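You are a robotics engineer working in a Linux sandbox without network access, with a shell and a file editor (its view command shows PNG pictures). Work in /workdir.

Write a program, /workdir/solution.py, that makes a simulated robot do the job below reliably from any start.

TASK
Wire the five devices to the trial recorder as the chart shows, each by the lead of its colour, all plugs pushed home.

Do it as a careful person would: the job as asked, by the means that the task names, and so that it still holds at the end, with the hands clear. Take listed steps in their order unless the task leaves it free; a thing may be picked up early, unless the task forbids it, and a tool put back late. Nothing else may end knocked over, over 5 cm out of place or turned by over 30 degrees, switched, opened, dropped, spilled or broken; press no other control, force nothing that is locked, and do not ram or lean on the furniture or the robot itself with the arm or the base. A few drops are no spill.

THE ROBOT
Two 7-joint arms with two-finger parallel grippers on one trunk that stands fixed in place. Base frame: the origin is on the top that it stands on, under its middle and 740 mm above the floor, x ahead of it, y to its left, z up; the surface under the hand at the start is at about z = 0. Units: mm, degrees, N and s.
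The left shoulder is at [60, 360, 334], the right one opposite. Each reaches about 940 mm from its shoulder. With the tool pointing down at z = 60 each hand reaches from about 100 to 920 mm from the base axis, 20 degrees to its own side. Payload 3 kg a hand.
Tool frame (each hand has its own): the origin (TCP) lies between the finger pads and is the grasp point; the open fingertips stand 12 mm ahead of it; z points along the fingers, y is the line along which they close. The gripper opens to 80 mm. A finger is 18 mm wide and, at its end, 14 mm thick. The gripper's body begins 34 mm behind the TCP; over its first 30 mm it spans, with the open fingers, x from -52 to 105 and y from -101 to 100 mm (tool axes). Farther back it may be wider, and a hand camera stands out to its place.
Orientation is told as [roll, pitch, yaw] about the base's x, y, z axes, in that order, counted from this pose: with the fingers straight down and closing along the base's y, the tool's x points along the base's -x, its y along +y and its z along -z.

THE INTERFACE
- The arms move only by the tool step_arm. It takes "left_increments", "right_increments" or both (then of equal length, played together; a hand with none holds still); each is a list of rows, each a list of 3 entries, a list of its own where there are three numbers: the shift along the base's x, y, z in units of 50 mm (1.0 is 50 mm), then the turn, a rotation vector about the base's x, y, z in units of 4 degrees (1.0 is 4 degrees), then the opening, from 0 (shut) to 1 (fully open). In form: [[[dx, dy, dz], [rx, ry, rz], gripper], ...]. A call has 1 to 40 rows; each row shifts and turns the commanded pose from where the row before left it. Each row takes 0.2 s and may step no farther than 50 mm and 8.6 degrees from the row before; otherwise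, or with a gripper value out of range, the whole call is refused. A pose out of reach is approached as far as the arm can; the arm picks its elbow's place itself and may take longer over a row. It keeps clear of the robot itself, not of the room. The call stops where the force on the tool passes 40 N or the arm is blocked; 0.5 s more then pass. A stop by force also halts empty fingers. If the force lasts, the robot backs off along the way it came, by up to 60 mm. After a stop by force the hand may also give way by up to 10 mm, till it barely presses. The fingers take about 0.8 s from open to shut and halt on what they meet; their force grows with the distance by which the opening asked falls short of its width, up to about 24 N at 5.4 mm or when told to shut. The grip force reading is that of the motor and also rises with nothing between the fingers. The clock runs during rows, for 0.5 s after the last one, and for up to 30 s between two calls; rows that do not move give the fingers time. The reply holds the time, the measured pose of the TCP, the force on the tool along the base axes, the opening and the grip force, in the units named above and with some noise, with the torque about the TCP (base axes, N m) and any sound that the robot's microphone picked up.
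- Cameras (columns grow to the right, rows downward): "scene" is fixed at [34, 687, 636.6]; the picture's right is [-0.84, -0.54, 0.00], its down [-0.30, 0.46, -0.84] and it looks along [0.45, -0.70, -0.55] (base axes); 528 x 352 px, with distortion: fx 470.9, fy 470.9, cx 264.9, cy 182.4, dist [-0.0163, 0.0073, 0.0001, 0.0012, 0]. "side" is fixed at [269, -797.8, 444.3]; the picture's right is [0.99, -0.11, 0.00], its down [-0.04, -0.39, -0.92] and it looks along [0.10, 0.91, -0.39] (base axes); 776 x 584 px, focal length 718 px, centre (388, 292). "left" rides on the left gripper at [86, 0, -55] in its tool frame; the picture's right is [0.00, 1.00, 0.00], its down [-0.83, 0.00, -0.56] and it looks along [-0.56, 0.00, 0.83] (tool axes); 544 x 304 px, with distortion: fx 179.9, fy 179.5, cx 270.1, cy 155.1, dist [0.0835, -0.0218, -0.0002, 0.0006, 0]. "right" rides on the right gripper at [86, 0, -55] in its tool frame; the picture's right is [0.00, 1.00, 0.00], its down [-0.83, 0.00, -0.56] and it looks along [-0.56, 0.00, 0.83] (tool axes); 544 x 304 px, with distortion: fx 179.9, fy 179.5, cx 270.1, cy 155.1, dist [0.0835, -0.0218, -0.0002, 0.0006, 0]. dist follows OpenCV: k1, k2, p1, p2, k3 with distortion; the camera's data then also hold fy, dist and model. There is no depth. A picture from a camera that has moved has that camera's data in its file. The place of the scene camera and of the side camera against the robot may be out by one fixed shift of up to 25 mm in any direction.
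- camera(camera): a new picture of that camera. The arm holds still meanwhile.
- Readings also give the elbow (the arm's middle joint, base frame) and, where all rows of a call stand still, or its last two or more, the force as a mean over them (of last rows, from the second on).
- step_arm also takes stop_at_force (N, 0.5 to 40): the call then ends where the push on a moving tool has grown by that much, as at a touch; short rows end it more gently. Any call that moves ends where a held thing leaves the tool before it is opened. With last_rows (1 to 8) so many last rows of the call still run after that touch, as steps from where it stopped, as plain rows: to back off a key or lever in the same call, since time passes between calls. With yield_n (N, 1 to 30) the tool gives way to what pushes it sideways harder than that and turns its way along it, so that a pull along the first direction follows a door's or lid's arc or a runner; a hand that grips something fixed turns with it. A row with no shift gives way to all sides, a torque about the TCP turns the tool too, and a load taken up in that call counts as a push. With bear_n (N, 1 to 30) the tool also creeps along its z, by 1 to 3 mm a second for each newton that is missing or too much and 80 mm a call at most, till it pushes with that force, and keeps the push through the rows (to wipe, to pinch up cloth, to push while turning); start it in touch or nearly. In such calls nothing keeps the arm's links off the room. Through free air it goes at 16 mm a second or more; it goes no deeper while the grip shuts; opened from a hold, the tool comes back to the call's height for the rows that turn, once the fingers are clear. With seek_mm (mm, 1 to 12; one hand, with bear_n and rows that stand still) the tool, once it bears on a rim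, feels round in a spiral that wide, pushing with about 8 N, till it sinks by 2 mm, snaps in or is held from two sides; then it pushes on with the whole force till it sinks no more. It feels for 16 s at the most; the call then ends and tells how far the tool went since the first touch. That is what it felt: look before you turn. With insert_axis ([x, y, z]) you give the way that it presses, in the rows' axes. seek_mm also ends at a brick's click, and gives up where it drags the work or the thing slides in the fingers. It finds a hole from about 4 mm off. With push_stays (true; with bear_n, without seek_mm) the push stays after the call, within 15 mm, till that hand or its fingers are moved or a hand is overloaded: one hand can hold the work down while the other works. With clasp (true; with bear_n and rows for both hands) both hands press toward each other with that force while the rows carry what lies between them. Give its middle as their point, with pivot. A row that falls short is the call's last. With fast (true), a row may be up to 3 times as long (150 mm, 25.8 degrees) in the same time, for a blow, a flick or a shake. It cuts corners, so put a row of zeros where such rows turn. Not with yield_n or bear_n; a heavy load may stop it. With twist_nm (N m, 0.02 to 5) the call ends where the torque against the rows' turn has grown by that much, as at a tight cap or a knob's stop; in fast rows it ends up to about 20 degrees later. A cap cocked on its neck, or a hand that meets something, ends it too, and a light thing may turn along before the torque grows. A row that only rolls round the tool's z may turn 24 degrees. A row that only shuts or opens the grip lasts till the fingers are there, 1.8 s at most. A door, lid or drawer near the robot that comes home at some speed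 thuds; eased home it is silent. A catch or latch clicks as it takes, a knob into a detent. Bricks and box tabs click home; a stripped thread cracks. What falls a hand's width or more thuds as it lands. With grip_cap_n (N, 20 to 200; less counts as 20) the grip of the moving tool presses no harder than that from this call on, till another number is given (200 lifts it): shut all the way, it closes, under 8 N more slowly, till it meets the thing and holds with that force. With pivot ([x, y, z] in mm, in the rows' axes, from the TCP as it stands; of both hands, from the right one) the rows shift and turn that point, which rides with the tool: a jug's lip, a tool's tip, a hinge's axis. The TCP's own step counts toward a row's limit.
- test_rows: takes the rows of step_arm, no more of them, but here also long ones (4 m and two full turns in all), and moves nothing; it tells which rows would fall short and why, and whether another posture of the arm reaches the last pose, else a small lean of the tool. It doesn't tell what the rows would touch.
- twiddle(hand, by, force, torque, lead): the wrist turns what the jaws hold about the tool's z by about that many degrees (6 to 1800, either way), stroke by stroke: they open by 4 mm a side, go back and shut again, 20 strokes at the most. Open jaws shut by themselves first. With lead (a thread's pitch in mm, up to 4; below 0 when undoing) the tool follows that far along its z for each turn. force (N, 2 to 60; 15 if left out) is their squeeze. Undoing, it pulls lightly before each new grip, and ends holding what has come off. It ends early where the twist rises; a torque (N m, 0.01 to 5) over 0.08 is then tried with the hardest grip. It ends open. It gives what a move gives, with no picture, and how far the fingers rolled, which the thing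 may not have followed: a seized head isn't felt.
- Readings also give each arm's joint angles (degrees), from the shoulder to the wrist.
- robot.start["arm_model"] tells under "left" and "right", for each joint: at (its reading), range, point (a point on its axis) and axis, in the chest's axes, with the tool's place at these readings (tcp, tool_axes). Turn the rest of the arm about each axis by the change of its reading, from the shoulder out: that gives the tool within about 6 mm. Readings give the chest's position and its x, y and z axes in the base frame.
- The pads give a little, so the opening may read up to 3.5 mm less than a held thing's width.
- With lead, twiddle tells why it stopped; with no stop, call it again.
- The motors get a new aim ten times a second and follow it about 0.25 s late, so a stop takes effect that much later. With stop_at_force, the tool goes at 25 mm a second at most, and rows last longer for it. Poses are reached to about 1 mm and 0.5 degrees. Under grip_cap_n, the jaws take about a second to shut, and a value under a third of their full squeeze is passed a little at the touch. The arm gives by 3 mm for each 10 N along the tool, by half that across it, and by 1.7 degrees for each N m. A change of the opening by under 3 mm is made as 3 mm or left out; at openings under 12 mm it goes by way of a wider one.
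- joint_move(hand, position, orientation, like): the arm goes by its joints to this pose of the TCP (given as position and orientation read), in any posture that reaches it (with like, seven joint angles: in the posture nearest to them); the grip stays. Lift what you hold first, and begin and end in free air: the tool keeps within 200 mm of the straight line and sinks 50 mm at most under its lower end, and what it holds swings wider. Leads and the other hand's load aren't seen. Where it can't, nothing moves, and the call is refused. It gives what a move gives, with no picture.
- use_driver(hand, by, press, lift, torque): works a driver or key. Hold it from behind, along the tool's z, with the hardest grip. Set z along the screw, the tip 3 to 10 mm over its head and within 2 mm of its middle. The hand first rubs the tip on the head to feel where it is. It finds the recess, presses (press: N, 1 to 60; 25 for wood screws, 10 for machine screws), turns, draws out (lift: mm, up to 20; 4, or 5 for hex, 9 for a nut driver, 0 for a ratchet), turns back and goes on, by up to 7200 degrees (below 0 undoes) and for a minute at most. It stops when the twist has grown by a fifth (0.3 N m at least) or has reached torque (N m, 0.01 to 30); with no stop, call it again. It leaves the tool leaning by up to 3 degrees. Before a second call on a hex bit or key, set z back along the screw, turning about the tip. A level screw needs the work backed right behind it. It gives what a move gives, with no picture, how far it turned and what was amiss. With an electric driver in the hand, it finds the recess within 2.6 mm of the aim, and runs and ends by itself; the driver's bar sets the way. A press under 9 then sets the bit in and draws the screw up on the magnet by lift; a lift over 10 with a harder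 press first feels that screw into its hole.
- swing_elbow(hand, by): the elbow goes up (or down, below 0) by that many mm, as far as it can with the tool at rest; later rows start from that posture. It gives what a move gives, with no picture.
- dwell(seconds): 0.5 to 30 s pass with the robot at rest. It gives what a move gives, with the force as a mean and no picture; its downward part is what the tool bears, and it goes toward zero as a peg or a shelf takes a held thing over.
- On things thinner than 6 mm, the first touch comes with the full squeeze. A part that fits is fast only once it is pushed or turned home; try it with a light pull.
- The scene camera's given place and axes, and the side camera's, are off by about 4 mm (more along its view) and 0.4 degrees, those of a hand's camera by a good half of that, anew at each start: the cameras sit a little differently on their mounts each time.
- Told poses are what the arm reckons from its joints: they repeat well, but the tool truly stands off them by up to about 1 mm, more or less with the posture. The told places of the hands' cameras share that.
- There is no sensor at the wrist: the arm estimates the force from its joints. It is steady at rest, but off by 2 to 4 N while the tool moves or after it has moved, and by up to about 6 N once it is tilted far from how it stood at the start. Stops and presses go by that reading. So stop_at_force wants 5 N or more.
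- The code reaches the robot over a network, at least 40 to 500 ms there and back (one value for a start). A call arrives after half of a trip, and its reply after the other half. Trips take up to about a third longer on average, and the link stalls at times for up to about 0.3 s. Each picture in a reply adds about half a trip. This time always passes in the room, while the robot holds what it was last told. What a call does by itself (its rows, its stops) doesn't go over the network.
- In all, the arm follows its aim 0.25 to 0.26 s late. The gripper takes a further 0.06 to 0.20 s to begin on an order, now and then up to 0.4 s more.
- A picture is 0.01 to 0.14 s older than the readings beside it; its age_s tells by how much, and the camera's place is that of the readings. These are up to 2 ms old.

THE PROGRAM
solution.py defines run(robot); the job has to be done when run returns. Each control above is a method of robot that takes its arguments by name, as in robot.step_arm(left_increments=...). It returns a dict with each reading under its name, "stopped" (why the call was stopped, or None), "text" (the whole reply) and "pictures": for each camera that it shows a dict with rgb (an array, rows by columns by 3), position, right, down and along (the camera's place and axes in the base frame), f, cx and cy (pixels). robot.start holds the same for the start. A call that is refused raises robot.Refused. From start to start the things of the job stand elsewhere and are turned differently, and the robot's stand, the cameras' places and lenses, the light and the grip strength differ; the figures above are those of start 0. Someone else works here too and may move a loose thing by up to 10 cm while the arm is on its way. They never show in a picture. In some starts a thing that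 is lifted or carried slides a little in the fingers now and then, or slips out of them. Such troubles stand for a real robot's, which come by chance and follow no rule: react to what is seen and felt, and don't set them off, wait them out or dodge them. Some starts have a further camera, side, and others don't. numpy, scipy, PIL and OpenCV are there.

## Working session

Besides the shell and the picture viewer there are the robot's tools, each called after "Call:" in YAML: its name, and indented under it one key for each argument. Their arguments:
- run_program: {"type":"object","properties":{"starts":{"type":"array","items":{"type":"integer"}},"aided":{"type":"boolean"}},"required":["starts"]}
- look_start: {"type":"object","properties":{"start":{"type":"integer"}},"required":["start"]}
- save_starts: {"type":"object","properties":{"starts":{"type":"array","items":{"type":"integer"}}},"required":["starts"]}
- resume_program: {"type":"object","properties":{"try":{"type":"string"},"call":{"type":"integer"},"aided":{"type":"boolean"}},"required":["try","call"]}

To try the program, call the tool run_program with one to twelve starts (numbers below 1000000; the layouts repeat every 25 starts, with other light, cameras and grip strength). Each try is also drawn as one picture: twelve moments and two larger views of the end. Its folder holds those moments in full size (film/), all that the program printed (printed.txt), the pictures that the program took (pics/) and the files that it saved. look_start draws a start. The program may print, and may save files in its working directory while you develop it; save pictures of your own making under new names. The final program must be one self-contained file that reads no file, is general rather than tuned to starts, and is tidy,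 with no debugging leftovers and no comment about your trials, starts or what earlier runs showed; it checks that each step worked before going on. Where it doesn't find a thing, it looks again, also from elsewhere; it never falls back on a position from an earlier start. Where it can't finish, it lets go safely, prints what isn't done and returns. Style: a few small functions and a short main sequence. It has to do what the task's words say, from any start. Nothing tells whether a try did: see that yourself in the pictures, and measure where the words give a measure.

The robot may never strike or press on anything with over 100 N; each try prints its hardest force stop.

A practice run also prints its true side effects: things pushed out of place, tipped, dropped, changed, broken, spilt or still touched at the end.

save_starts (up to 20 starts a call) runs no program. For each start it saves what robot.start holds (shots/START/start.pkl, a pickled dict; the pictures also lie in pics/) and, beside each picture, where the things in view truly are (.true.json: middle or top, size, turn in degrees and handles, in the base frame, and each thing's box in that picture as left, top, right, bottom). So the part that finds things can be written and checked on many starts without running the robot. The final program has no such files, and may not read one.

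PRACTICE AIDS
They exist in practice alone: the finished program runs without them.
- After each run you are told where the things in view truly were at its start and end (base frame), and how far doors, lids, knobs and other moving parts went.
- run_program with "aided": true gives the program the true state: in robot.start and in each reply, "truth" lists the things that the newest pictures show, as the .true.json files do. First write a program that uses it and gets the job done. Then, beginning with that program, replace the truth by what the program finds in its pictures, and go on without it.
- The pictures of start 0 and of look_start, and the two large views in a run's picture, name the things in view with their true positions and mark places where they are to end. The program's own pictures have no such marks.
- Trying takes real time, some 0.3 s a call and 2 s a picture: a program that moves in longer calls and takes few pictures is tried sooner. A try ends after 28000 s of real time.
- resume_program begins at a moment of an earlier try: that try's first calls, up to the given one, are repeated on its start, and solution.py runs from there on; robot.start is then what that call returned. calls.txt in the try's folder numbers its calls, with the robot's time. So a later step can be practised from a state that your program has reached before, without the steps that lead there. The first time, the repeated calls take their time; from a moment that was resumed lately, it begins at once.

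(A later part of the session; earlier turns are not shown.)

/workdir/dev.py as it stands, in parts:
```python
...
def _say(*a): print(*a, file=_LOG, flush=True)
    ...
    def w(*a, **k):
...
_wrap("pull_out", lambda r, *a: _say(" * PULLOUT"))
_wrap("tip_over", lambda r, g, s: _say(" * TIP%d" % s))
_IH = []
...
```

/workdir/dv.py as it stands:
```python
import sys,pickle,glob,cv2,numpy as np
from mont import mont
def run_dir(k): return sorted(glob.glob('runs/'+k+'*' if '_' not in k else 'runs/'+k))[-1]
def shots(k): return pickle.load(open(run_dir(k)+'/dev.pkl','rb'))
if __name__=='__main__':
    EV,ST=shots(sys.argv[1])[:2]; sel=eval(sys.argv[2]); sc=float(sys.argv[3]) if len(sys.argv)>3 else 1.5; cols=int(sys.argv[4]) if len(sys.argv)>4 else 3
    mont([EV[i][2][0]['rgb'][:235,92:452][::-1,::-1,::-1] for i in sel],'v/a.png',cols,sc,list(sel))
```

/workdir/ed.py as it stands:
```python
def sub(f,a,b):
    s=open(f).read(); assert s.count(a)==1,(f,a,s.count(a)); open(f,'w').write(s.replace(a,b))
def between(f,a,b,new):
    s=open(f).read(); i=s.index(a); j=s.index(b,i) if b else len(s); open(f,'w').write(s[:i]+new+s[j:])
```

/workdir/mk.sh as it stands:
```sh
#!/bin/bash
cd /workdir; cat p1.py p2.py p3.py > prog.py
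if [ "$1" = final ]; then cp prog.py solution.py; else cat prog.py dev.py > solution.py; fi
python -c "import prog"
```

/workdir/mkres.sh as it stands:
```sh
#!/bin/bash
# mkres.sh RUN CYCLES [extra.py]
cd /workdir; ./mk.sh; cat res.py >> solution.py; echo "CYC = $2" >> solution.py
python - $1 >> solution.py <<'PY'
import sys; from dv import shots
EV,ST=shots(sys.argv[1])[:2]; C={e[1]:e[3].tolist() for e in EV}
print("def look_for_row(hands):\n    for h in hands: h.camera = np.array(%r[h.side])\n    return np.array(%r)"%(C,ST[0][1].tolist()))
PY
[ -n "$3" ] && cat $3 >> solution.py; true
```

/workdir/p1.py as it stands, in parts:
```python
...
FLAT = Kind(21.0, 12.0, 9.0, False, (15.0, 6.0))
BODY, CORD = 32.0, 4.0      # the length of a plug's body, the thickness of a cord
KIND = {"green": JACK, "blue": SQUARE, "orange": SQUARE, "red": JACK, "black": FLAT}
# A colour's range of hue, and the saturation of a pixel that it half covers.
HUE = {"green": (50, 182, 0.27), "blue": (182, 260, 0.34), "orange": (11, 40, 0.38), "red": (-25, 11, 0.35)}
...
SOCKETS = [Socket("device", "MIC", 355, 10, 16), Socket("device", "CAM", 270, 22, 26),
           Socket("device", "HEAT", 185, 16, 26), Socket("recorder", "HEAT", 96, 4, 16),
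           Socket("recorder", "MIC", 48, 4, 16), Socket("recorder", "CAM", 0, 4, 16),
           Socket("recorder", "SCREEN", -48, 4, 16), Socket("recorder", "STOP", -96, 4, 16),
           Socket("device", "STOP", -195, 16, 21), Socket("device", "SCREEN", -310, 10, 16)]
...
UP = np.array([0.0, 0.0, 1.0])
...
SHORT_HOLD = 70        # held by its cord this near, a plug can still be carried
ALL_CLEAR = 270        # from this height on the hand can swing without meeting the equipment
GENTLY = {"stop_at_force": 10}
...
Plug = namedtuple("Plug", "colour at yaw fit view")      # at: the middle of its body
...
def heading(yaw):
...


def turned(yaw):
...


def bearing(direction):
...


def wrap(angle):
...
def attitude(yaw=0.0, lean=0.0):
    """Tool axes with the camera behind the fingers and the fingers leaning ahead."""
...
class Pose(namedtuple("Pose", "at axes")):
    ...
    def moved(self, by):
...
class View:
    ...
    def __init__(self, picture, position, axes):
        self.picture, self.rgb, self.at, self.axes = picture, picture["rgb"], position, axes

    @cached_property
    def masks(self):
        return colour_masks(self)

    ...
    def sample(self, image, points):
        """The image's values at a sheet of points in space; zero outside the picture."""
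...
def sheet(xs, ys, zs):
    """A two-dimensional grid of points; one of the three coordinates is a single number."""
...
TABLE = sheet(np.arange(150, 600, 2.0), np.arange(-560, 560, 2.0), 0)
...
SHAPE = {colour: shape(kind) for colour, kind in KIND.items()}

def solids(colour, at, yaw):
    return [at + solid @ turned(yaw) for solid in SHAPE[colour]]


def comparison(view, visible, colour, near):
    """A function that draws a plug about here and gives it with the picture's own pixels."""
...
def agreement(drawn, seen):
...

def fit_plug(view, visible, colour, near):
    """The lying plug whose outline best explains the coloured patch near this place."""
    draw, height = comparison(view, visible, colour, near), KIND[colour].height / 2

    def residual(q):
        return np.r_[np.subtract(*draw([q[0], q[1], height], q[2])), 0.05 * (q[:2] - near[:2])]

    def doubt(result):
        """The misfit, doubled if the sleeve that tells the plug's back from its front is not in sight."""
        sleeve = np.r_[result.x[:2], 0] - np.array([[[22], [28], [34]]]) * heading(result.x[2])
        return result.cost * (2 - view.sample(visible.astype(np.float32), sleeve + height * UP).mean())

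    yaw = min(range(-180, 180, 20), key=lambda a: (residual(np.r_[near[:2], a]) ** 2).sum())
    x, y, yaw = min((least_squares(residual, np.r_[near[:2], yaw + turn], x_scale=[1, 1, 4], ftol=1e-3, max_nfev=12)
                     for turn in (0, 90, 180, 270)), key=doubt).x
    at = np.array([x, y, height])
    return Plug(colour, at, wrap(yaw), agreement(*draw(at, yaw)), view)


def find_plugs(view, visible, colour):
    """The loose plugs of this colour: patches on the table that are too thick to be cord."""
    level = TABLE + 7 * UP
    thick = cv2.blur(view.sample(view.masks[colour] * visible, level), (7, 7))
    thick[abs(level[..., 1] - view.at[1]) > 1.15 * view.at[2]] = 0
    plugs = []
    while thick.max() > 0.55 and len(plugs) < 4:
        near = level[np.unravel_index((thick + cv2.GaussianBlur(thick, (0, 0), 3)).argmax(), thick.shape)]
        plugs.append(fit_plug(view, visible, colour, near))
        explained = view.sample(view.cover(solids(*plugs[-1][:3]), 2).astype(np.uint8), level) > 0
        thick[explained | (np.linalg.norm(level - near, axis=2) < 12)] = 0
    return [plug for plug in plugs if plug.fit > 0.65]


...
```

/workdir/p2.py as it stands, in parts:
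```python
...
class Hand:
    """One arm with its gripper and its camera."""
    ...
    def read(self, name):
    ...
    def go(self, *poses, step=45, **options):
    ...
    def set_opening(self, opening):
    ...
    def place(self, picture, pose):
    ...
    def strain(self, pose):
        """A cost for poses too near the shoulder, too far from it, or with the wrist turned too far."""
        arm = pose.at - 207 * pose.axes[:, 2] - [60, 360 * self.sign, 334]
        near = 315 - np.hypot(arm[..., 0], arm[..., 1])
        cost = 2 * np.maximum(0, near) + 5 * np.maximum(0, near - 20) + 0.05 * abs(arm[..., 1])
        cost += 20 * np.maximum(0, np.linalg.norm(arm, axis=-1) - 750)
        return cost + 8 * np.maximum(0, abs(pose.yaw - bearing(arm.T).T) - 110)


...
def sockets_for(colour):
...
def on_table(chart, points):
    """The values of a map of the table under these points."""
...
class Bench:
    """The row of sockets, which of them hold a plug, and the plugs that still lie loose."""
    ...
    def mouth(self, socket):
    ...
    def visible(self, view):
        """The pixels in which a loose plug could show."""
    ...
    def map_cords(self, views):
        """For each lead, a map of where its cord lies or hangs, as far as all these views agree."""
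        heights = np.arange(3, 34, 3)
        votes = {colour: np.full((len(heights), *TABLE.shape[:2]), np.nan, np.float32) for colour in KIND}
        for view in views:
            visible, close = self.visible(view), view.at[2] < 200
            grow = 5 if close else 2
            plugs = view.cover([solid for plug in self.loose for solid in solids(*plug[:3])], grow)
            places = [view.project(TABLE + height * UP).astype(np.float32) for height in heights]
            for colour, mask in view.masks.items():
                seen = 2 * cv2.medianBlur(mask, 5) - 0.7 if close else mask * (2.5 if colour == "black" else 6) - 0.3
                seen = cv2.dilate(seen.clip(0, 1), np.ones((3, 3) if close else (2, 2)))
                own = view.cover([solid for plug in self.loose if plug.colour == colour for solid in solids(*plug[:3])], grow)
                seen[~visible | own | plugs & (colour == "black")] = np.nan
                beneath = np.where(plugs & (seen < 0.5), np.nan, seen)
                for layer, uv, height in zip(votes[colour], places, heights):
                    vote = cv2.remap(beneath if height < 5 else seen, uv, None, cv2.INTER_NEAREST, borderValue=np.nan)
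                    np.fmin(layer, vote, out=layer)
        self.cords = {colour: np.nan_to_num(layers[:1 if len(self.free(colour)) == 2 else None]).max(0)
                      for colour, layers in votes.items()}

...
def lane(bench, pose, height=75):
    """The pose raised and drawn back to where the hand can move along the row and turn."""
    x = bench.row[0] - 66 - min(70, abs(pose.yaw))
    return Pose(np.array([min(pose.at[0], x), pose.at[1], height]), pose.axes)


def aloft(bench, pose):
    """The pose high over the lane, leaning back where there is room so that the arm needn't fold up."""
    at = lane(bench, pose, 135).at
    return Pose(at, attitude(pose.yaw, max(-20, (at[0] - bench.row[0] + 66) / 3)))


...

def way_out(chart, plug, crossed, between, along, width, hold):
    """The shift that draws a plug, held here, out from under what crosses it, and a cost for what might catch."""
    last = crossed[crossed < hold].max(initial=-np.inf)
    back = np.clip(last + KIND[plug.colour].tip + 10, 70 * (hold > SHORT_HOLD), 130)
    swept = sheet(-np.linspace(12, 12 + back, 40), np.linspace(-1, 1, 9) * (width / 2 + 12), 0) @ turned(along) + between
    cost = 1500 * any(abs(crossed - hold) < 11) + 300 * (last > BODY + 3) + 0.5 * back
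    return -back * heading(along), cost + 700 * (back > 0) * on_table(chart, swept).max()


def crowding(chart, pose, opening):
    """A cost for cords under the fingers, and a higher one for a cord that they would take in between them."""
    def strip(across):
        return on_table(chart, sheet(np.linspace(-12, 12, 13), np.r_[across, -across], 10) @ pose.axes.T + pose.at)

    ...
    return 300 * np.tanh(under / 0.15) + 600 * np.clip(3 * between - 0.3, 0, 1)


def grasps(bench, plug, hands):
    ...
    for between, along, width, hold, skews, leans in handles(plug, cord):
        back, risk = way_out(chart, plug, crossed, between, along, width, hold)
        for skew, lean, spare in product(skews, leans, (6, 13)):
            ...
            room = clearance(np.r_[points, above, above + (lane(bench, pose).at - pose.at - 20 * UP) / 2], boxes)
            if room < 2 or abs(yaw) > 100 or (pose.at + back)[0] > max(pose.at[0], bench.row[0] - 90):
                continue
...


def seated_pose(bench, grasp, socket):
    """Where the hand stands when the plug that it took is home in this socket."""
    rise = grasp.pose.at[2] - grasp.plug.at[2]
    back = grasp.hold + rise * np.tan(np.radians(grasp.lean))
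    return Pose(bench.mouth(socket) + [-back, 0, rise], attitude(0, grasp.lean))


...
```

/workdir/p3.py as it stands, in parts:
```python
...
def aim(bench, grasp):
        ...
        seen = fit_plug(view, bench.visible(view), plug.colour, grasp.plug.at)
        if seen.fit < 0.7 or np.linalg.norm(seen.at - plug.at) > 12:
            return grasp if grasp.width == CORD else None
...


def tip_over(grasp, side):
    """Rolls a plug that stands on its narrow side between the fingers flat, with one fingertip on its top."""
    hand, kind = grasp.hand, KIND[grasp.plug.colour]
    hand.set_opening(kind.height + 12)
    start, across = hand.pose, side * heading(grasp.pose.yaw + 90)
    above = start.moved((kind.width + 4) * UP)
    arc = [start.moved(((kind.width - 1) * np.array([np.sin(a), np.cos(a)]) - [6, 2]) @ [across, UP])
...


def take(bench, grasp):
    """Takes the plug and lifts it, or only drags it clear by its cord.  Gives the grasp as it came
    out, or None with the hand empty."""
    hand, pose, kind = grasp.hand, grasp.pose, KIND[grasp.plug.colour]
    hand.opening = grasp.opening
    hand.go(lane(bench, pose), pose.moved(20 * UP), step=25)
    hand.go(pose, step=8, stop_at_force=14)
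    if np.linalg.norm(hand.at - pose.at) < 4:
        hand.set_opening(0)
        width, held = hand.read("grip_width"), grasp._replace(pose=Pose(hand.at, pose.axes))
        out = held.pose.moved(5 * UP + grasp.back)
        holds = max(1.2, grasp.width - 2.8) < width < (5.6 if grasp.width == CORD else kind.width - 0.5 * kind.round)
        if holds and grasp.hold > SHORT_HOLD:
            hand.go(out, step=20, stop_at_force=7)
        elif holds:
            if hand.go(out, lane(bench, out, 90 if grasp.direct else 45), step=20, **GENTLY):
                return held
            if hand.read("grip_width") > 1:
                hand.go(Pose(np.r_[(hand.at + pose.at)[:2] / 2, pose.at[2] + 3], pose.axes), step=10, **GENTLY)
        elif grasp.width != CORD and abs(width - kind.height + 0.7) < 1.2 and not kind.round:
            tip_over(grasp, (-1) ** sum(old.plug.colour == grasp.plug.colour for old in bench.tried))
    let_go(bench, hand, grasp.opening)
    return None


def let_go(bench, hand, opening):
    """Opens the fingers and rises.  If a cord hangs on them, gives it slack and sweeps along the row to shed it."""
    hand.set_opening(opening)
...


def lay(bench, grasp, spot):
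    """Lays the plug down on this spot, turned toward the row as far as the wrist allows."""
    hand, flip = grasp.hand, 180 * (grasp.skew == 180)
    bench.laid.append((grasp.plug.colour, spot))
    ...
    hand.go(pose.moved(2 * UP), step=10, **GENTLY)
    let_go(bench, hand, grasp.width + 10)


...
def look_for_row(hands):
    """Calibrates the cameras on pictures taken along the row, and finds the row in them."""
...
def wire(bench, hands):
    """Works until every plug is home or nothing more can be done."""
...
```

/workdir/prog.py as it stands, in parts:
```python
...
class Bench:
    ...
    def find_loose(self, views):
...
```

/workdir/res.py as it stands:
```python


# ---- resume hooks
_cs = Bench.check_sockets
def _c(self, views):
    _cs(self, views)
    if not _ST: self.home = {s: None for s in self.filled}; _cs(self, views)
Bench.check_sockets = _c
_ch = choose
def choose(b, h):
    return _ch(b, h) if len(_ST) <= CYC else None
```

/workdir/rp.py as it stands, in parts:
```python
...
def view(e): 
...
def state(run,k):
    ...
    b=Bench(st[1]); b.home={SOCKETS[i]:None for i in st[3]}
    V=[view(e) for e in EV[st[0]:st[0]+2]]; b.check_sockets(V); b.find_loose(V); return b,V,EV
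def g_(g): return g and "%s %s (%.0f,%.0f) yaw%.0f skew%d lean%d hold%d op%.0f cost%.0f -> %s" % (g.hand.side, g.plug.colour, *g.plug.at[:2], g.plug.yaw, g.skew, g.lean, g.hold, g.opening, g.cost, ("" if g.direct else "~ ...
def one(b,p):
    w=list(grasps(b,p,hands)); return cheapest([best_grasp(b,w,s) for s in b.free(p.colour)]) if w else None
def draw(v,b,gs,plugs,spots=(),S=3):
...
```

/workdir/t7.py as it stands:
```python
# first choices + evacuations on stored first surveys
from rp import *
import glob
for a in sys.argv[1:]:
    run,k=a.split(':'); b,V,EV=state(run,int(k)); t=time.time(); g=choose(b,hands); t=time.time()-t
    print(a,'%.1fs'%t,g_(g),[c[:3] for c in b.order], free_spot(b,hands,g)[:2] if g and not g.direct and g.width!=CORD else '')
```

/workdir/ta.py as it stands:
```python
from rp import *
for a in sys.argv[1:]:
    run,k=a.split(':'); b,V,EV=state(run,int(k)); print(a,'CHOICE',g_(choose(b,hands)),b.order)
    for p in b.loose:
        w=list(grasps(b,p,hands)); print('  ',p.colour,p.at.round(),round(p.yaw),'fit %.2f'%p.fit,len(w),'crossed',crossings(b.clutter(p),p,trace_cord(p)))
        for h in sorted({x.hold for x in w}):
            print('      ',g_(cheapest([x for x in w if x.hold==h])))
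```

View /workdir/v/a.png

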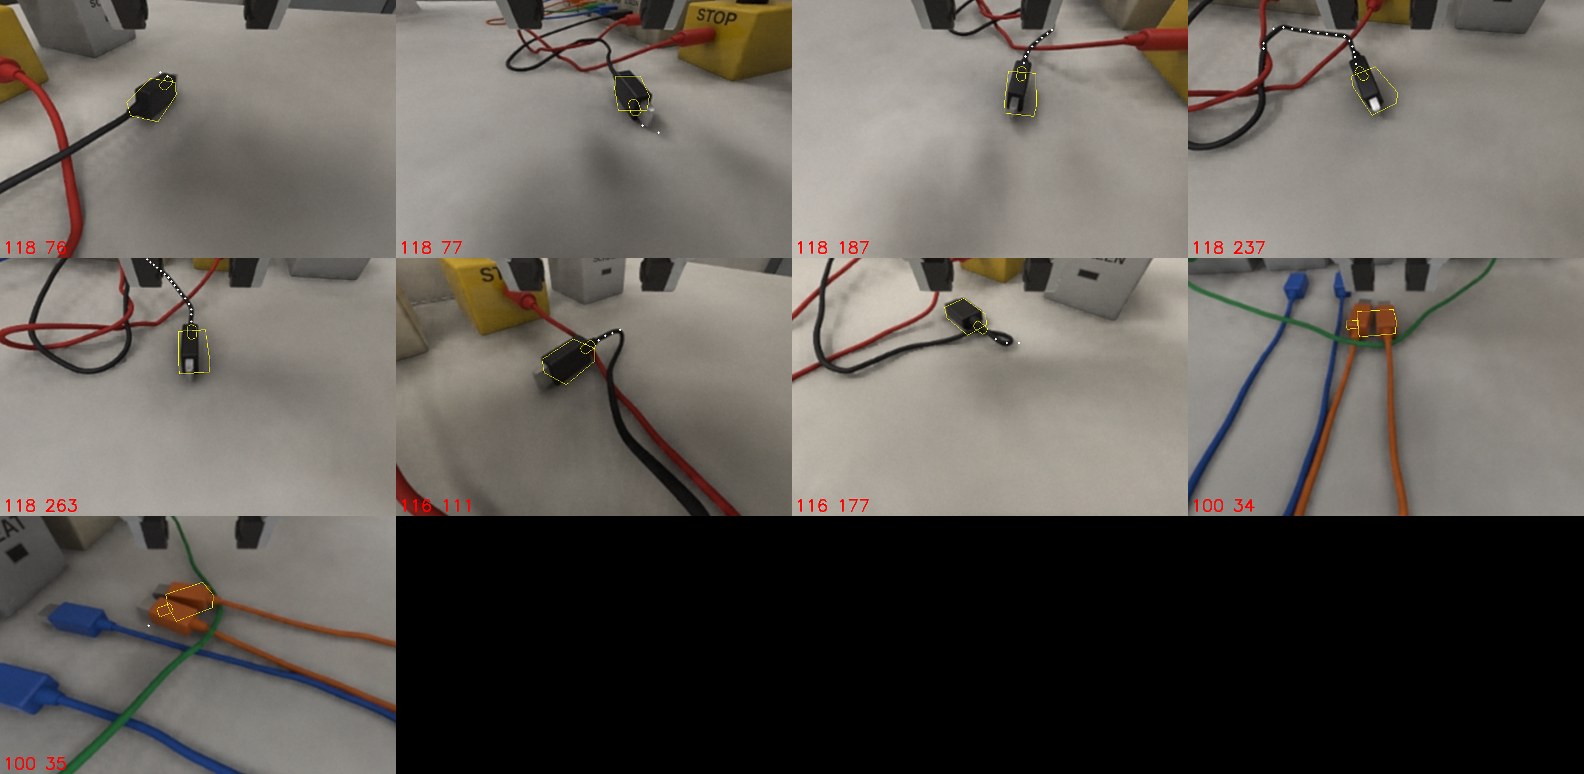

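```bash
cd /workdir && mkdir -p old39 && cp p1.py p2.py p3.py dev.py old39/ && python - <<'E'
from ed import *
sub('p1.py','''BODY, CORD = 32.0, 4.0      # the length of a plug's body, the thickness of a cord
''','''BODY, CORD = 32.0, 4.0      # the length of a plug's body, the thickness of a cord
LEAD = 440.0                # how far apart the fronts of a lead's two bodies can be drawn
''')
sub('p1.py','''        self.picture, self.rgb, self.at, self.axes = picture, picture["rgb"], position, axes

''','''        self.picture, self.rgb, self.at, self.axes = picture, picture["rgb"], position, axes
        self.close = position[2] < 200
        self.oblique = abs(TABLE[..., 1] - position[1]) > 1.15 * position[2]

''')
sub('p1.py','''    thick[abs(level[..., 1] - view.at[1]) > 1.15 * view.at[2]] = 0
''','''    thick[view.oblique] = 0
''')
sub('p1.py','''def solids(colour, at, yaw):
    return [at + solid @ turned(yaw) for solid in SHAPE[colour]]
''','''def solids(colour, at, yaw):
    """The parts of a plug.  If its middle is as high as half its width, it stands on its narrow side."""
    axes = turned(yaw)[[0, 2, 1]] if at[2] == KIND[colour].width / 2 else turned(yaw)
    return [at + solid @ axes for solid in SHAPE[colour]]
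''')
between('p1.py','def fit_plug(','def find_plugs(','''def fit_plug(view, visible, colour, near):
    """The lying plug whose outline best explains the coloured patch near this place."""
    draw, kind = comparison(view, visible, colour, near), KIND[colour]

    def residual(q, height):
        return np.r_[np.subtract(*draw([q[0], q[1], height], q[2])), 0.05 * (q[:2] - near[:2])]

    def refine(yaw, height):
        """A pose and its misfit, doubled if the sleeve that tells the plug's back from its front is not in sight."""
        result = least_squares(residual, np.r_[near[:2], yaw], x_scale=[1, 1, 4], ftol=1e-3, max_nfev=12, args=[height])
        at, yaw = np.r_[result.x[:2], height], wrap(result.x[2])
        sleeve = view.sample(visible.astype(np.float32), at - np.array([[[22], [28], [34]]]) * heading(yaw)).mean()
        return at, yaw, result.cost * (2 - sleeve) * (1 if height == kind.height / 2 else 1.3)

    fits = []
    for height in (kind.height / 2, kind.width / 2)[:2 if view.close and kind is FLAT else 1]:
        yaw = min(range(-180, 180, 20), key=lambda a: (residual(np.r_[near[:2], a], height) ** 2).sum())
        fits += [refine(yaw + turn, height) for turn in (0, 90, 180, 270)]
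    at, yaw, _ = min(fits, key=lambda fit: fit[2])
    return Plug(colour, at, yaw, agreement(*draw(at, yaw)), view)


''')
sub('p2.py','''            visible, close = self.visible(view), view.at[2] < 200
            grow = 5 if close else 2
''','''            visible, close = self.visible(view), view.close
            grow = 5 if close else 2
''')
sub('p2.py','''                    np.fmin(layer, vote, out=layer)
''','''                    np.fmin(layer, np.where(view.oblique & (vote > 0.5), np.nan, vote), out=layer)
''')
E
./mk.sh; python tb.py 039_start118:72 039_start118:185 039_start118:235 039_start118:261 039_start116:107 039_start116:175 039_start118:208  039_start118:218 039_start118:225 039_start116:157; python ta.py 039_start116:29 | grep -A6 -E "CHOICE|^   black" | cut -c1-150
```

```text
039_start118:72 right black (408.2,-235.3) yaw-95 fit0.77 skew28 lean22 hold16
    76 [ 407. -233.   10.] -102 0.89 shift 5
    77 [ 408. -229.   10.] -99 0.92 shift 8
039_start118:185 right black (393.4,-221.2) yaw90 fit0.71 skew0 lean10 hold16
    187 [ 395. -217.   10.] -102 0.87 shift 6
039_start118:235 right black (396.4,-221.5) yaw-168 fit0.84 skew180 lean10 hold16
    237 [ 399. -210.   10.] -139 0.71 shift 13
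039_start118:261 right black (365.0,-195.2) yaw-169 fit0.90 skew180 lean10 hold16
    263 [ 365. -190.   10.] -167 0.83 shift 7
039_start116:107 right black (424.7,-303.3) yaw-68 fit0.76 skew28 lean22 hold16
    111 [ 426. -297.    6.] 103 0.97 shift 6
039_start116:175 right black (434.8,-336.4) yaw77 fit0.85 skew-50 lean6 hold64
    177 [ 435. -337.    6.] 77 0.93 shift 1
039_start118:208 right black (392.5,-223.2) yaw86 fit0.74 skew0 lean10 hold16
    210 [ 393. -223.   10.] -98 0.86 shift 5
    211 [ 393. -218.   10.] -116 0.94 shift 7
039_start118:218 left black (386.8,-229.7) yaw-106 fit0.79 skew25 lean6 hold54
    220 [ 385. -229.   10.] -113 0.83 shift 5
039_start118:225 right black (399.9,-227.2) yaw-98 fit0.91 skew50 lean6 hold54
    227 [ 401. -228.    6.] -107 0.88 shift 1
039_start116:157 right black (382.3,-280.5) yaw111 fit0.94 skew-28 lean10 hold16
    159 [ 384. -281.    6.] 112 0.94 shift 2
039_start116:29 CHOICE right black (459,-242) yaw-12 skew0 lean16 hold26 op34 cost1977 -> devSCREEN back0 ('black', 'blue', 'green')
   green [348. 122.   8.] -17 fit 0.89 362 crossed [ 10.  13.  40.  46.  54. 111. 114. 117. 121. 124. 127. 131. 134. 137.
 144. 147. 151. 154. 187. 191. 194.]
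       right green (348,122) yaw-17 skew0 lean10 hold11 op21 cost2807 -> ~aside back50
       right green (348,122) yaw-17 skew0 lean10 hold16 op21 cost2897 -> ~aside back52
       right green (348,122) yaw-17 skew12 lean10 hold21 op35 cost3189 -> ~aside back52
       right green (348,122) yaw-17 skew-50 lean6 hold54 op43 cost4826 -> ~aside back86
--
   black [ 459. -242.    6.] -12 fit 0.84 400 crossed [124. 127. 131. 134. 137. 141. 144.]
       right black (459,-242) yaw-12 skew12 lean22 hold11 op41 cost127 -> ~aside back0
       right black (459,-242) yaw-12 skew12 lean16 hold16 op34 cost107 -> ~aside back0
       right black (459,-242) yaw-12 skew0 lean27 hold21 op34 cost58 -> ~aside back0
       right black (459,-242) yaw-12 skew0 lean22 hold26 op34 cost50 -> ~aside back0
       right black (459,-242) yaw-12 skew0 lean6 hold54 op17 cost55 -> ~aside back0
       right black (459,-242) yaw-12 skew0 lean6 hold64 op17 cost76 -> ~aside back0
```

View /workdir/v/a.png

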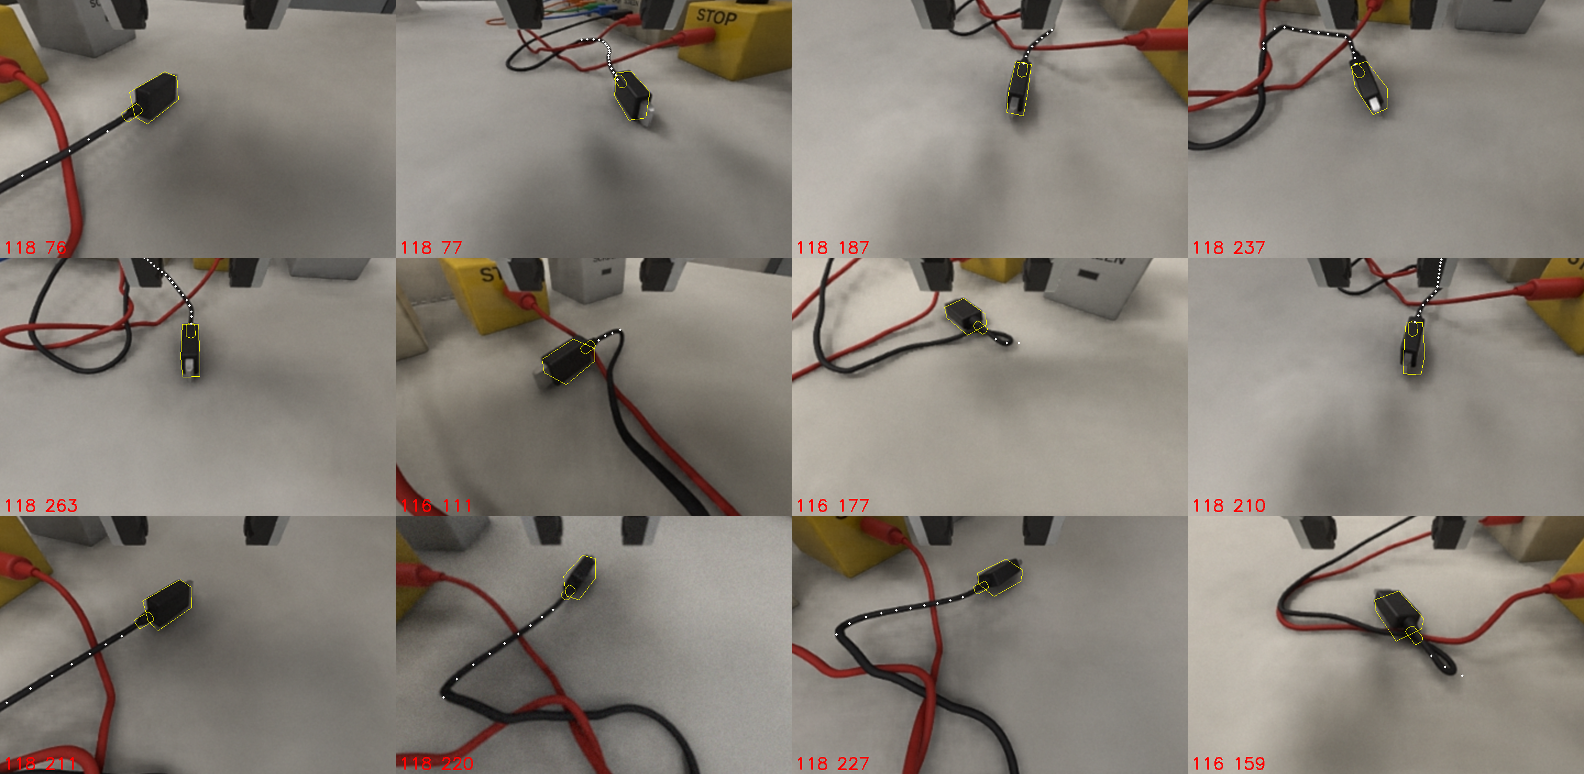

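```bash
cd /workdir && cat > tc.py <<'E'
from rp import *
import glob,os
from multiprocessing import Pool
def f(d):
    run=os.path.basename(d); EV,ST=shots(run)[:2]; L=open(d+'/dev.txt').read().split('\n'); out=[]
    for i,l in enumerate(L):
        m=l.split()
        if l.startswith(' aim') and len(m)>3 and m[3]=='black' and int(m[9][4:])<30:
            j=int(m[1][3:]); w=[x for x in L[i+1:i+5] if x.startswith('   grip')]
            b=Bench(ST[0][1]); st=[s for s in ST if s[0]<=j][-1]; b.filled=[SOCKETS[q] for q in st[2]]
            v=view(EV[j]); at=np.r_[eval(m[4]),6]; p=fit_plug(v,b.visible(v),'black',at)
            out.append((run,j,p.at[2],w[0].split()[3] if w else None,round(float(np.linalg.norm((p.at-at)[:2])),1)))
    return out
if __name__=='__main__':
    R=sum(Pool(4).map(f,glob.glob('runs/028_*')+glob.glob('runs/030_*')+glob.glob('runs/039_*')),[])
    print(len(R)); [print(r) for r in R if r[2]>6 or r[3] and float(r[3])<19 or r[4]>1]
E
nproc; time python tc.py
python - <<'E'
from ed import *
sub('p2.py','''        """A cost for poses too near the shoulder, too far from it, or with the wrist turned too far."""''','''        """A cost for poses too near the shoulder, too far from it, or with the wrist turned too far.
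        The wrist turns farther inward than outward."""''')
sub('p2.py','''        return cost + 8 * np.maximum(0, abs(pose.yaw - bearing(arm.T).T) - 110)''','''        return cost + 8 * np.maximum(0, abs(pose.yaw - bearing(arm.T).T + 40 * self.sign) - 150)''')
sub('p2.py','''    x = bench.row[0] - 66 - min(70, abs(pose.yaw))
''','''    x = bench.row[0] - np.interp(abs(pose.yaw), [0, 70, 100, 180], [66, 136, 136, 200])
''')
sub('p2.py','''    return Pose(at, attitude(pose.yaw, max(-20, (at[0] - bench.row[0] + 66) / 3)))''','''    lean = max(-20, (at[0] - bench.row[0] + 66) / 3)
    return Pose(at, attitude(pose.yaw, lean if abs(pose.yaw) < 100 else -lean))''')
between('p2.py','def way_out(','def crowding(','''def way_out(bench, chart, plug, crossed, between, along, width, hold):
    """The shift that draws a plug, held here, out from under what crosses it, and a cost for what
    might catch on the way and for drawing the lead taut."""
    last = crossed[crossed < hold].max(initial=-np.inf)
    back = np.clip(last + KIND[plug.colour].tip + 10, 70 * (hold > SHORT_HOLD), 130)
    swept = sheet(-np.linspace(12, 12 + back, 40), np.linspace(-1, 1, 9) * (width / 2 + 12), 0) @ turned(along) + between
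    cost = 1500 * any(abs(crossed - hold) < 11) + 300 * (last > BODY + 3) + 0.5 * back
    end = between - back * heading(along)
    if end[0] > max(between[0], bench.row[0] - 90):
        return np.zeros(3), cost + (np.inf if hold > SHORT_HOLD else 1000)
    for socket in set(sockets_for(plug.colour)) & set(bench.filled):
        cost += 20 * max(0, np.linalg.norm(end - bench.mouth(socket)) + hold - LEAD)
    return end - between, cost + 700 * (back > 0) * on_table(chart, swept).max()


''')
sub('p2.py','''        back, risk = way_out(chart, plug, crossed, between, along, width, hold)''','''        back, risk = way_out(bench, chart, plug, crossed, between, along, width, hold)''')
sub('p2.py','''            if room < 2 or abs(yaw) > 100 or (pose.at + back)[0] > max(pose.at[0], bench.row[0] - 90):''','''            if room < 2 or abs(yaw) > (100 if skew == 180 else 170) or risk == np.inf:''')
sub('p2.py','''    rise = grasp.pose.at[2] - grasp.plug.at[2]
''','''    rise = grasp.pose.at[2] - KIND[grasp.plug.colour].height / 2
''')
sub('p3.py','''        if seen.fit < 0.7 or np.linalg.norm(seen.at - plug.at) > 12:''','''        if seen.fit < 0.7 or np.linalg.norm(seen.at - plug.at) > 18:''')
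between('p3.py','def take(','def let_go(','''def take(bench, grasp):
    """Takes the plug and lifts it, or only drags it clear by its cord.  Gives the grasp as it came
    out, or None with the hand empty."""
    hand, pose, kind = grasp.hand, grasp.pose, KIND[grasp.plug.colour]
    hand.opening = opening = grasp.opening
    hand.go(lane(bench, pose), pose.moved(20 * UP), step=25)
    hand.go(pose, step=8, stop_at_force=14)
    if np.linalg.norm(hand.at - pose.at) < 4:
        hand.set_opening(0)
        width, held = hand.read("grip_width"), grasp._replace(pose=Pose(hand.at, pose.axes))
        if grasp.width != CORD and abs(width - kind.height + 0.7) < 1.2 and not kind.round:
            held = held._replace(width=kind.height, direct=False)
        out = held.pose.moved(5 * UP + grasp.back)
        holds = max(1.2, held.width - 2.8) < width < (5.6 if held.width == CORD else held.width - 0.5 * kind.round)
        if holds and grasp.hold > SHORT_HOLD:
            hand.go(out, step=20, stop_at_force=7)
            opening = RELEASE
        elif holds:
            if hand.go(out, lane(bench, out, 90 if held.direct else 45), step=20, **GENTLY):
                return held
            if hand.read("grip_width") > 1:
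                hand.go(Pose(np.r_[(hand.at + pose.at)[:2] / 2, pose.at[2] + 3], pose.axes), step=10, **GENTLY)
    let_go(bench, hand, opening)
    return None


''')
sub('p3.py','''    """Lays the plug down on this spot, turned toward the row as far as the wrist allows."""
    hand, flip = grasp.hand, 180 * (grasp.skew == 180)''','''    """Lays the plug down flat on this spot, turned toward the row as far as the wrist allows."""
    hand, flip, kind = grasp.hand, 180 * (grasp.skew == 180), KIND[grasp.plug.colour]''')
sub('p3.py','''    let_go(bench, hand, grasp.width + 10)
''','''    if grasp.width == kind.height < kind.width:
        tip_over(hand, kind, (-1) ** sum(old.plug.colour == grasp.plug.colour for old in bench.tried))
    let_go(bench, hand, RELEASE)
''')
sub('p3.py','''def tip_over(grasp, side):''','''def tip_over(hand, kind, side):''')
sub('p3.py','''    hand, kind = grasp.hand, KIND[grasp.plug.colour]
    hand.set_opening(kind.height + 12)
    start, across = hand.pose, side * heading(grasp.pose.yaw + 90)
''','''    hand.set_opening(kind.height + 12)
    start, across = hand.pose.moved(-2 * UP), side * heading(hand.pose.yaw + 90)
''')
sub('p1.py','''ALL_CLEAR = 270 ''','''RELEASE = 32           # from this opening on a cord no longer clings between the fingers
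ALL_CLEAR = 270 ''')
sub('dev.py','''lambda r, g, s: _say(" * TIP%d" % s)''','''lambda r, h, k, s: _say(" * TIP%d" % s)''')
E
cat > x.py <<'E'
def run(robot):
    hands = [Hand(robot, "left"), Hand(robot, "right")]
    bench = Bench(look_for_row(hands))
    wire(bench, hands)
    _pk.dump((_EV, _ST, _IH), open("dev.pkl", "wb"))
E
./mk.sh; python t7.py 039_start118:72 039_start118:68 039_start118:54 039_start106:93 039_start116:49 039_start116:52 039_start116:85 039_start116:175 039_start106:70
cat > callat.py <<'E'
import sys,re
from dv import run_dir
for a in sys.argv[1:]:
    run,k=a.split(':'); d=run_dir(run); C=[l.split() for l in open(d+'/calls.txt') if l.split()[-1]=='camera']
    print(a,'resume at call',int(C[int(k)][0])-1,C[int(k)][1])
E
python callat.py 039_start118:72 039_start118:68 039_start118:54 039_start106:93 039_start106:70 039_start116:49 039_start116:52 039_start116:175
```

```text
2
113
('039_start118', 211, np.float64(10.5), '11.4', 4.5)
('039_start118', 214, np.float64(6.0), '11.2', 0.4)
('039_start118', 217, np.float64(10.5), '11.4', 2.1)
('039_start118', 220, np.float64(10.5), '11.4', 6.4)
('039_start118', 254, np.float64(6.0), '11.4', 7.2)
('039_start116', 65, np.float64(6.0), '20.1', 1.8)
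('039_start116', 68, np.float64(6.0), '20.1', 1.3)
('039_start116', 156, np.float64(6.0), '4.6', 0.1)
039_start118:72 0.0s None [] 
039_start118:68 0.3s right black (459,-219) yaw-101 skew0 lean6 hold194 op17 cost4762 -> ~devSCREEN back130 ['bla'] 
039_start118:54 0.4s left red (463,-307) yaw-30 skew25 lean6 hold164 op31 cost3590 -> ~recSTOP back130 ['red'] 
039_start106:93 0.0s None [] 
039_start116:49 1.1s right black (247,81) yaw151 skew-12 lean10 hold26 op41 cost2973 -> devSCREEN back23 ['bla', 'gre'] 
039_start116:52 1.1s right black (199,33) yaw152 skew0 lean10 hold16 op34 cost1609 -> devSCREEN back0 ['bla', 'gre'] 
039_start116:85 0.4s right black (319,-176) yaw-173 skew-28 lean10 hold16 op43 cost1828 -> devSCREEN back0 ['bla'] 
039_start116:175 0.2s right black (435,-336) yaw77 skew-50 lean6 hold64 op36 cost2388 -> ~devSCREEN back20 ['bla'] 
039_start106:70 0.8s left black (427,-244) yaw-25 skew-50 lean6 hold94 op43 cost2702 -> ~recSCREEN back92 ['bla', 'gre'] 
039_start118:72 resume at call 442 1065.5
039_start118:68 resume at call 418 1013.4
039_start118:54 resume at call 331 807.4
039_start106:93 resume at call 585 1401.0
039_start106:70 resume at call 357 906.4
039_start116:49 resume at call 291 706.2
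039_start116:52 resume at call 309 749.1
039_start116:175 resume at call 844 1993.7
real	0m13.880s
user	0m19.202s
sys	0m1.727s
```

```bash
cd /workdir && python - <<'E'
from ed import *
sub('rp.py','''b.find_loose(V); return b,V,EV''','''b.find_loose(V)
    for _ in range(2):
        if len(b.filled)+len(b.loose)<10 and len(EV)>st[0]+len(V)+1: V=[view(e) for e in EV[st[0]:st[0]+len(V)+2]]; b.find_loose(V)
    return b,V,EV''')
E
python t7.py 039_start118:72 039_start106:93; ./mkres.sh 039_start118 8 x.py
```

```text
039_start118:72 0.2s right black (408,-235) yaw-95 skew28 lean22 hold16 op50 cost1702 -> devSCREEN back0 ['bla'] 
039_start106:93 0.3s left black (424,-263) yaw167 skew180 lean27 hold16 op27 cost4431 -> ~recSCREEN back0 ['bla'] [ 370. -168.]
```

Call:
resume_program:
  try: "039_start118"
  call: 442

```text
start 118: the program ran to its end; ended at 1277 s after 86 calls; force stops 1, the hardest at 40 N; side effects: none; picture: runs/042_start118/film.png
truly, at the start (base frame, mm): green lead middle [281.0, 179.0, 4.0]; green plug middle [413.0, 201.0, 7.0], turned -91.0 degrees; green plug middle [411.0, 153.0, 7.0], turned -93.0 degrees; blue lead middle [362.0, 282.0, 3.0]; blue plug middle [463.0, 357.0, 7.0], turned -65.0 degrees; blue plug middle [483.0, 314.0, 7.0], turned -64.0 degrees; orange lead middle [344.0, 103.0, 4.0]; orange plug middle [463.0, 63.0, 7.0], turned -115.0 degrees; orange plug middle [440.0, 21.0, 7.0], turned -121.0 degrees; red lead middle [288.0, -208.0, 4.0]; red plug middle [408.0, -264.0, 8.0], turned -128.0 degrees; red plug middle [382.0, -305.0, 8.0], turned -125.0 degrees; black lead middle [329.0, -229.0, 3.0]; black plug middle [420.0, -147.0, 6.0], turned -60.0 degrees; black plug middle [446.0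, -189.0, 6.0], turned -60.0 degrees; wiring chart middle [733.0, 0.0, 173.0], turned -90.0 degrees
truly, at the end (base frame, mm): green lead middle [407.0, 205.0, 20.0]; green plug middle [504.0, 355.0, 35.0], turned -90.0 degrees; green plug middle [503.0, 48.0, 35.0], turned -90.0 degrees; blue lead middle [395.0, 135.0, 20.0]; blue plug middle [495.0, 270.0, 35.0], turned -90.0 degrees; blue plug middle [495.0, 0.0, 35.0], turned -91.0 degrees; orange lead middle [375.0, 140.0, 14.0]; orange plug middle [495.0, 185.0, 35.0], turned -89.0 degrees; orange plug middle [494.0, 96.0, 35.0], turned -90.0 degrees; red lead middle [399.0, -151.0, 31.0]; red plug middle [503.0, -96.0, 35.0], turned -89.0 degrees; red plug middle [503.0, -195.0, 35.0], turned -90.0 degrees; black lead middle [407.0, -160.0, 37.0]; black plug middle [493.0, -48.0, 35.0], turned -90.0 degrees; black plug middle [493.0, -309.0, 35.0], turned -92.0 degrees; wiring chart middle [733.0, 0.0, 173.0], turned -90.0 degrees
```

```bash
cd /workdir && python sm.py '042_*'; ./mkres.sh 039_start116 6 x.py
```

```text
== runs/042_start118
p0 h9/9 views4 found10 r bla (407,-232) y-102 s28 l27 h16 c0 devSCREEN w11.4 TIP-1 lay(422,-236)
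p5 h9/9 r bla (409,-230) y-70 s180 l6 h64 c3 ~devSCREEN w2.3 !force(421,-237,18) lay(418,-284)
p8 h9/9 r bla (437,-266) y-58 s28 l16 h16 c600 devSCREEN w11.4 TIP-1 lay(422,-324) THUD
  ok: devSCREEN
p14 h10/10
```

Call:
resume_program:
  try: "039_start116"
  call: 309

```text
start 116: the program ran to its end; ended at 944 s after 71 calls; force stops 0; side effects: none; picture: runs/043_start116/film.png
truly, at the start (base frame, mm): green lead middle [297.0, 117.0, 3.0]; green plug middle [431.0, 116.0, 8.0], turned -101.0 degrees; green plug middle [422.0, 69.0, 8.0], turned -101.0 degrees; blue lead middle [309.0, 184.0, 3.0]; blue plug middle [431.0, 215.0, 7.0], turned -86.0 degrees; blue plug middle [434.0, 167.0, 7.0], turned -86.0 degrees; orange lead middle [309.0, -20.0, 3.0]; orange plug middle [427.0, 21.0, 7.0], turned -82.0 degrees; orange plug middle [434.0, -26.0, 7.0], turned -82.0 degrees; red lead middle [303.0, -315.0, 3.0]; red plug middle [436.0, -335.0, 8.0], turned -109.0 degrees; red plug middle [420.0, -381.0, 8.0], turned -109.0 degrees; black lead middle [365.0, -169.0, 3.0]; black plug middle [484.0, -199.0, 6.0], turned -116.0 degrees; black plug middle [464.0, -243.0, 6.0], turned -116.0 degrees; wiring chart middle [730.0, -104.0, 173.0], turned -92.0 degrees
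truly, at the end (base frame, mm): green lead middle [406.0, 102.0, 23.0]; green plug middle [504.0, 255.0, 35.0], turned -90.0 degrees; green plug middle [503.0, -52.0, 35.0], turned -90.0 degrees; blue lead middle [396.0, 34.0, 20.0]; blue plug middle [495.0, 170.0, 35.0], turned -89.0 degrees; blue plug middle [495.0, -100.0, 35.0], turned -91.0 degrees; orange lead middle [375.0, 40.0, 14.0]; orange plug middle [495.0, 85.0, 35.0], turned -90.0 degrees; orange plug middle [495.0, -4.0, 35.0], turned -90.0 degrees; red lead middle [374.0, -248.0, 15.0]; red plug middle [504.0, -196.0, 35.0], turned -90.0 degrees; red plug middle [504.0, -295.0, 35.0], turned -90.0 degrees; black lead middle [429.0, -289.0, 24.0]; black plug middle [493.0, -148.0, 35.0], turned -90.0 degrees; black plug middle [493.0, -410.0, 36.0], turned -89.0 degrees; wiring chart middle [730.0, -104.0, 173.0], turned -92.0 degrees
```

```bash
cd /workdir && python sm.py '043_*'
```

```text
== runs/043_start116
  ok: devSCREEN
p3 h8/8 l gre (340,120) y-24 s0 l10 h16 c0 devMIC back19 w13.7 ok
p6 h9/9 l gre (345,95) y-76 s0 l10 h26 c0 recMIC back50 w13.9 ok
p9 h10/10
```

```bash
cd /workdir && cut -c1-190 runs/042_start118/dev.txt | grep -v "^  out"; cat runs/042_start118/printed.txt | tail -3; ./mkres.sh 039_start106 10 x.py
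```

```text
   .t1067 (409.9,-190.3,279.8) F (0.1,2.4,1.3) w 80.0  
   .t1068 (410.6,189.8,279.9) F (1.7,-0.5,-0.5) w 80.0  
SURVEY pic0 t1073 home 9 filled 9 bla(408,-235,-96)
 * views4 found10
 plan right black (408.0,-235.4) yaw-96 fit0.77 skew28 lean22 hold16 op50 c0 cost1703 -> devSCREEN
 aim pic4 right black (407.2,-232.8) yaw-102 fit0.90 skew28 lean27 hold16 op50 c0 cost279 -> devSCREEN
   grip (407.0,-229.7,16.7) w 11.4 F (-0.7,2.3,-0.4)
 take False 11.4
 * TIP-1
 LAY (422.0,-236.0,0.0)
   unfold 279.7 [-45. -29.  63. 137.  30.  81.  -1.] [ 36. -13. -13. 139.   5.  73.  21.] [ 410. -191.  280.]
SURVEY pic5 t1123 home 9 filled 9 bla(415,-235,-64)
 plan right black (414.8,-235.2) yaw-64 fit0.84 skew12 lean16 hold16 op41 c600 cost1964 -> devSCREEN
 aim pic7 right black (409.4,-230.5) yaw-70 fit0.88 skew180 lean6 hold64 op17 c3 cost794 -> ~devSCREEN
   grip (408.2,-187.3,14.8) w 2.3 F (-0.7,-0.5,0.6)
 take False 2.3
   .t1151 (421.1,-237.4,18.3) F (-0.1,-0.4,0.7) w 2.3  stopped in row 8 (right hand): the force on the tool passed its limit 
 LAY (418.0,-284.0,0.0)
   unfold 279.7 [-58. -47.  71. 135.  42.  92. -13.] [ 36. -13. -13. 139.   5.  73.  21.] [ 410. -190.  280.]
SURVEY pic8 t1171 home 9 filled 9 bla(442,-270,-52)
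 plan right black (441.9,-270.1) yaw-52 fit0.89 skew28 lean10 hold16 op50 c600 cost1806 -> devSCREEN
 aim pic10 right black (437.0,-266.7) yaw-58 fit0.90 skew28 lean16 hold16 op50 c600 cost719 -> devSCREEN
   grip (435.7,-266.0,15.3) w 11.4 F (-0.3,-0.1,-0.4)
 take False 11.4
 * TIP-1
 LAY (422.0,-324.0,0.0)
   .t1213 (409.2,-190.2,280.6) F (0.1,2.2,0.4) w 80.0 thud 
SURVEY pic11 t1216 home 9 filled 9 bla(337,-295,-93)
 plan right black (336.8,-294.8) yaw-93 fit0.91 skew0 lean10 hold16 op34 c0 cost1895 -> devSCREEN
 aim pic13 right black (336.6,-294.0) yaw-95 fit0.97 skew0 lean10 hold16 op34 c0 cost112 -> devSCREEN
   grip (336.8,-292.4,14.4) w 20.2 F (-1.2,1.0,0.0)
 take True 20.2
   .t1245 (476.4,-309.7,43.7) F (-0.7,0.1,0.3) w 20.0  
   .t1258 (491.5,-309.1,44.4) F (-1.1,-0.9,0.5) w 20.0 snap stopped in row 2 (right hand): it sank and bears again, or is held fro
   .t1259 (491.5,-309.1,44.4) F (-0.8,-1.0,0.7) w 20.0  
 plug_in True seated at (491.5,-310.3,43.2) HOME
   unfold 279.4 [-45. -29.  63. 137.  30.  81.  -1.] [ 36. -13. -13. 138.   5.  73.  22.] [ 410. -190.  281.]
SURVEY pic14 t1277 home 10 filled 10 
```

Call:
resume_program:
  try: "039_start106"
  call: 585

```text
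start 106: the program ran to its end; ended at 1918 s after 217 calls; force stops 2, the hardest at 40 N; side effects: none; picture: runs/044_start106/film.png
truly, at the start (base frame, mm): green lead middle [186.0, 42.0, 3.0]; green plug middle [320.0, 55.0, 8.0], turned -95.0 degrees; green plug middle [315.0, 7.0, 8.0], turned -95.0 degrees; blue lead middle [349.0, 118.0, 3.0]; blue plug middle [451.0, 191.0, 7.0], turned -65.0 degrees; blue plug middle [471.0, 147.0, 7.0], turned -65.0 degrees; orange lead middle [311.0, 34.0, 5.0]; orange plug middle [432.0, 12.0, 7.0], turned -113.0 degrees; orange plug middle [413.0, -32.0, 7.0], turned -113.0 degrees; red lead middle [194.0, -212.0, 6.0]; red plug middle [327.0, -212.0, 8.0], turned -100.0 degrees; red plug middle [315.0, -272.0, 7.0], turned -115.0 degrees; black lead middle [268.0, -182.0, 3.0]; black plug middle [363.0, -106.0, 6.0], turned -67.0 degrees; black plug middle [391.0, -150.0, 6.0], turned -65.0 degrees; wiring chart middle [726.0, 17.0, 173.0], turned -89.0 degrees
truly, at the end (base frame, mm): green lead middle [407.0, 201.0, 22.0]; green plug middle [504.0, 355.0, 35.0], turned -90.0 degrees; green plug middle [504.0, 48.0, 35.0], turned -91.0 degrees; blue lead middle [396.0, 135.0, 18.0]; blue plug middle [496.0, 270.0, 35.0], turned -90.0 degrees; blue plug middle [496.0, 0.0, 35.0], turned -90.0 degrees; orange lead middle [376.0, 145.0, 15.0]; orange plug middle [496.0, 185.0, 35.0], turned -90.0 degrees; orange plug middle [496.0, 96.0, 35.0], turned -90.0 degrees; red lead middle [420.0, -201.0, 32.0]; red plug middle [504.0, -96.0, 35.0], turned -90.0 degrees; red plug middle [504.0, -195.0, 35.0], turned -90.0 degrees; black lead middle [356.0, -177.0, 14.0]; black plug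 middle [310.0, -23.0, 11.0], turned -53.0 degrees; black plug middle [493.0, -310.0, 35.0], turned -91.0 degrees; wiring chart middle [726.0, 17.0, 173.0], turned -89.0 degrees
```

```bash
cd /workdir && python sm.py '044_*'; python top.py 3 042_start118:all 044_start106:all
```

```text
== runs/044_start106
p0 h9/9 views4 found10 l bla (426,-258) y20 s0 l6 h84 c0 ~recSCREEN back75 w3.0 !force(351,-270,14) NOTAKE
p7 h8/9 views4 found10 PdSCR
p11 h9/9 l bla (426,-258) y171 s180 l27 h16 c658 ~recSCREEN w11.4 TIP1 lay(370,-168)
p16 h9/9 r bla (393,-162) y141 s-12 l10 h16 c0 recSCREEN w11.5 TIP-1 lay(374,-120)
p21 h9/9 r bla (388,-101) y44 s0 l10 h16 c0 recSCREEN w20.2 NOTIN lay(390,-72)
p24 h9/9 r bla (393,-67) y12 s0 l10 h16 c0 recSCREEN w11.5 TIP-1 lay(422,-48)
p27 h9/9 r bla (420,-55) y13 s0 l10 h16 c0 recSCREEN w11.5 TIP1 lay(382,-24)
p30 h9/9 r bla (382,-18) y35 s0 l10 h16 c0 recSCREEN w11.5 !force(351,-7,34) TIP-1 lay(350)
p33 h9/9 r bla (352,-10) y33 s0 l10 h16 c0 recSCREEN w11.5 TIP1 lay(338,-48)
p36 h9/9 r bla (338,-31) y25 s0 l10 h16 c0 recSCREEN w11.5 !force(303,-29,32) TIP-1 lay(306,-20)
p39 h9/9
```

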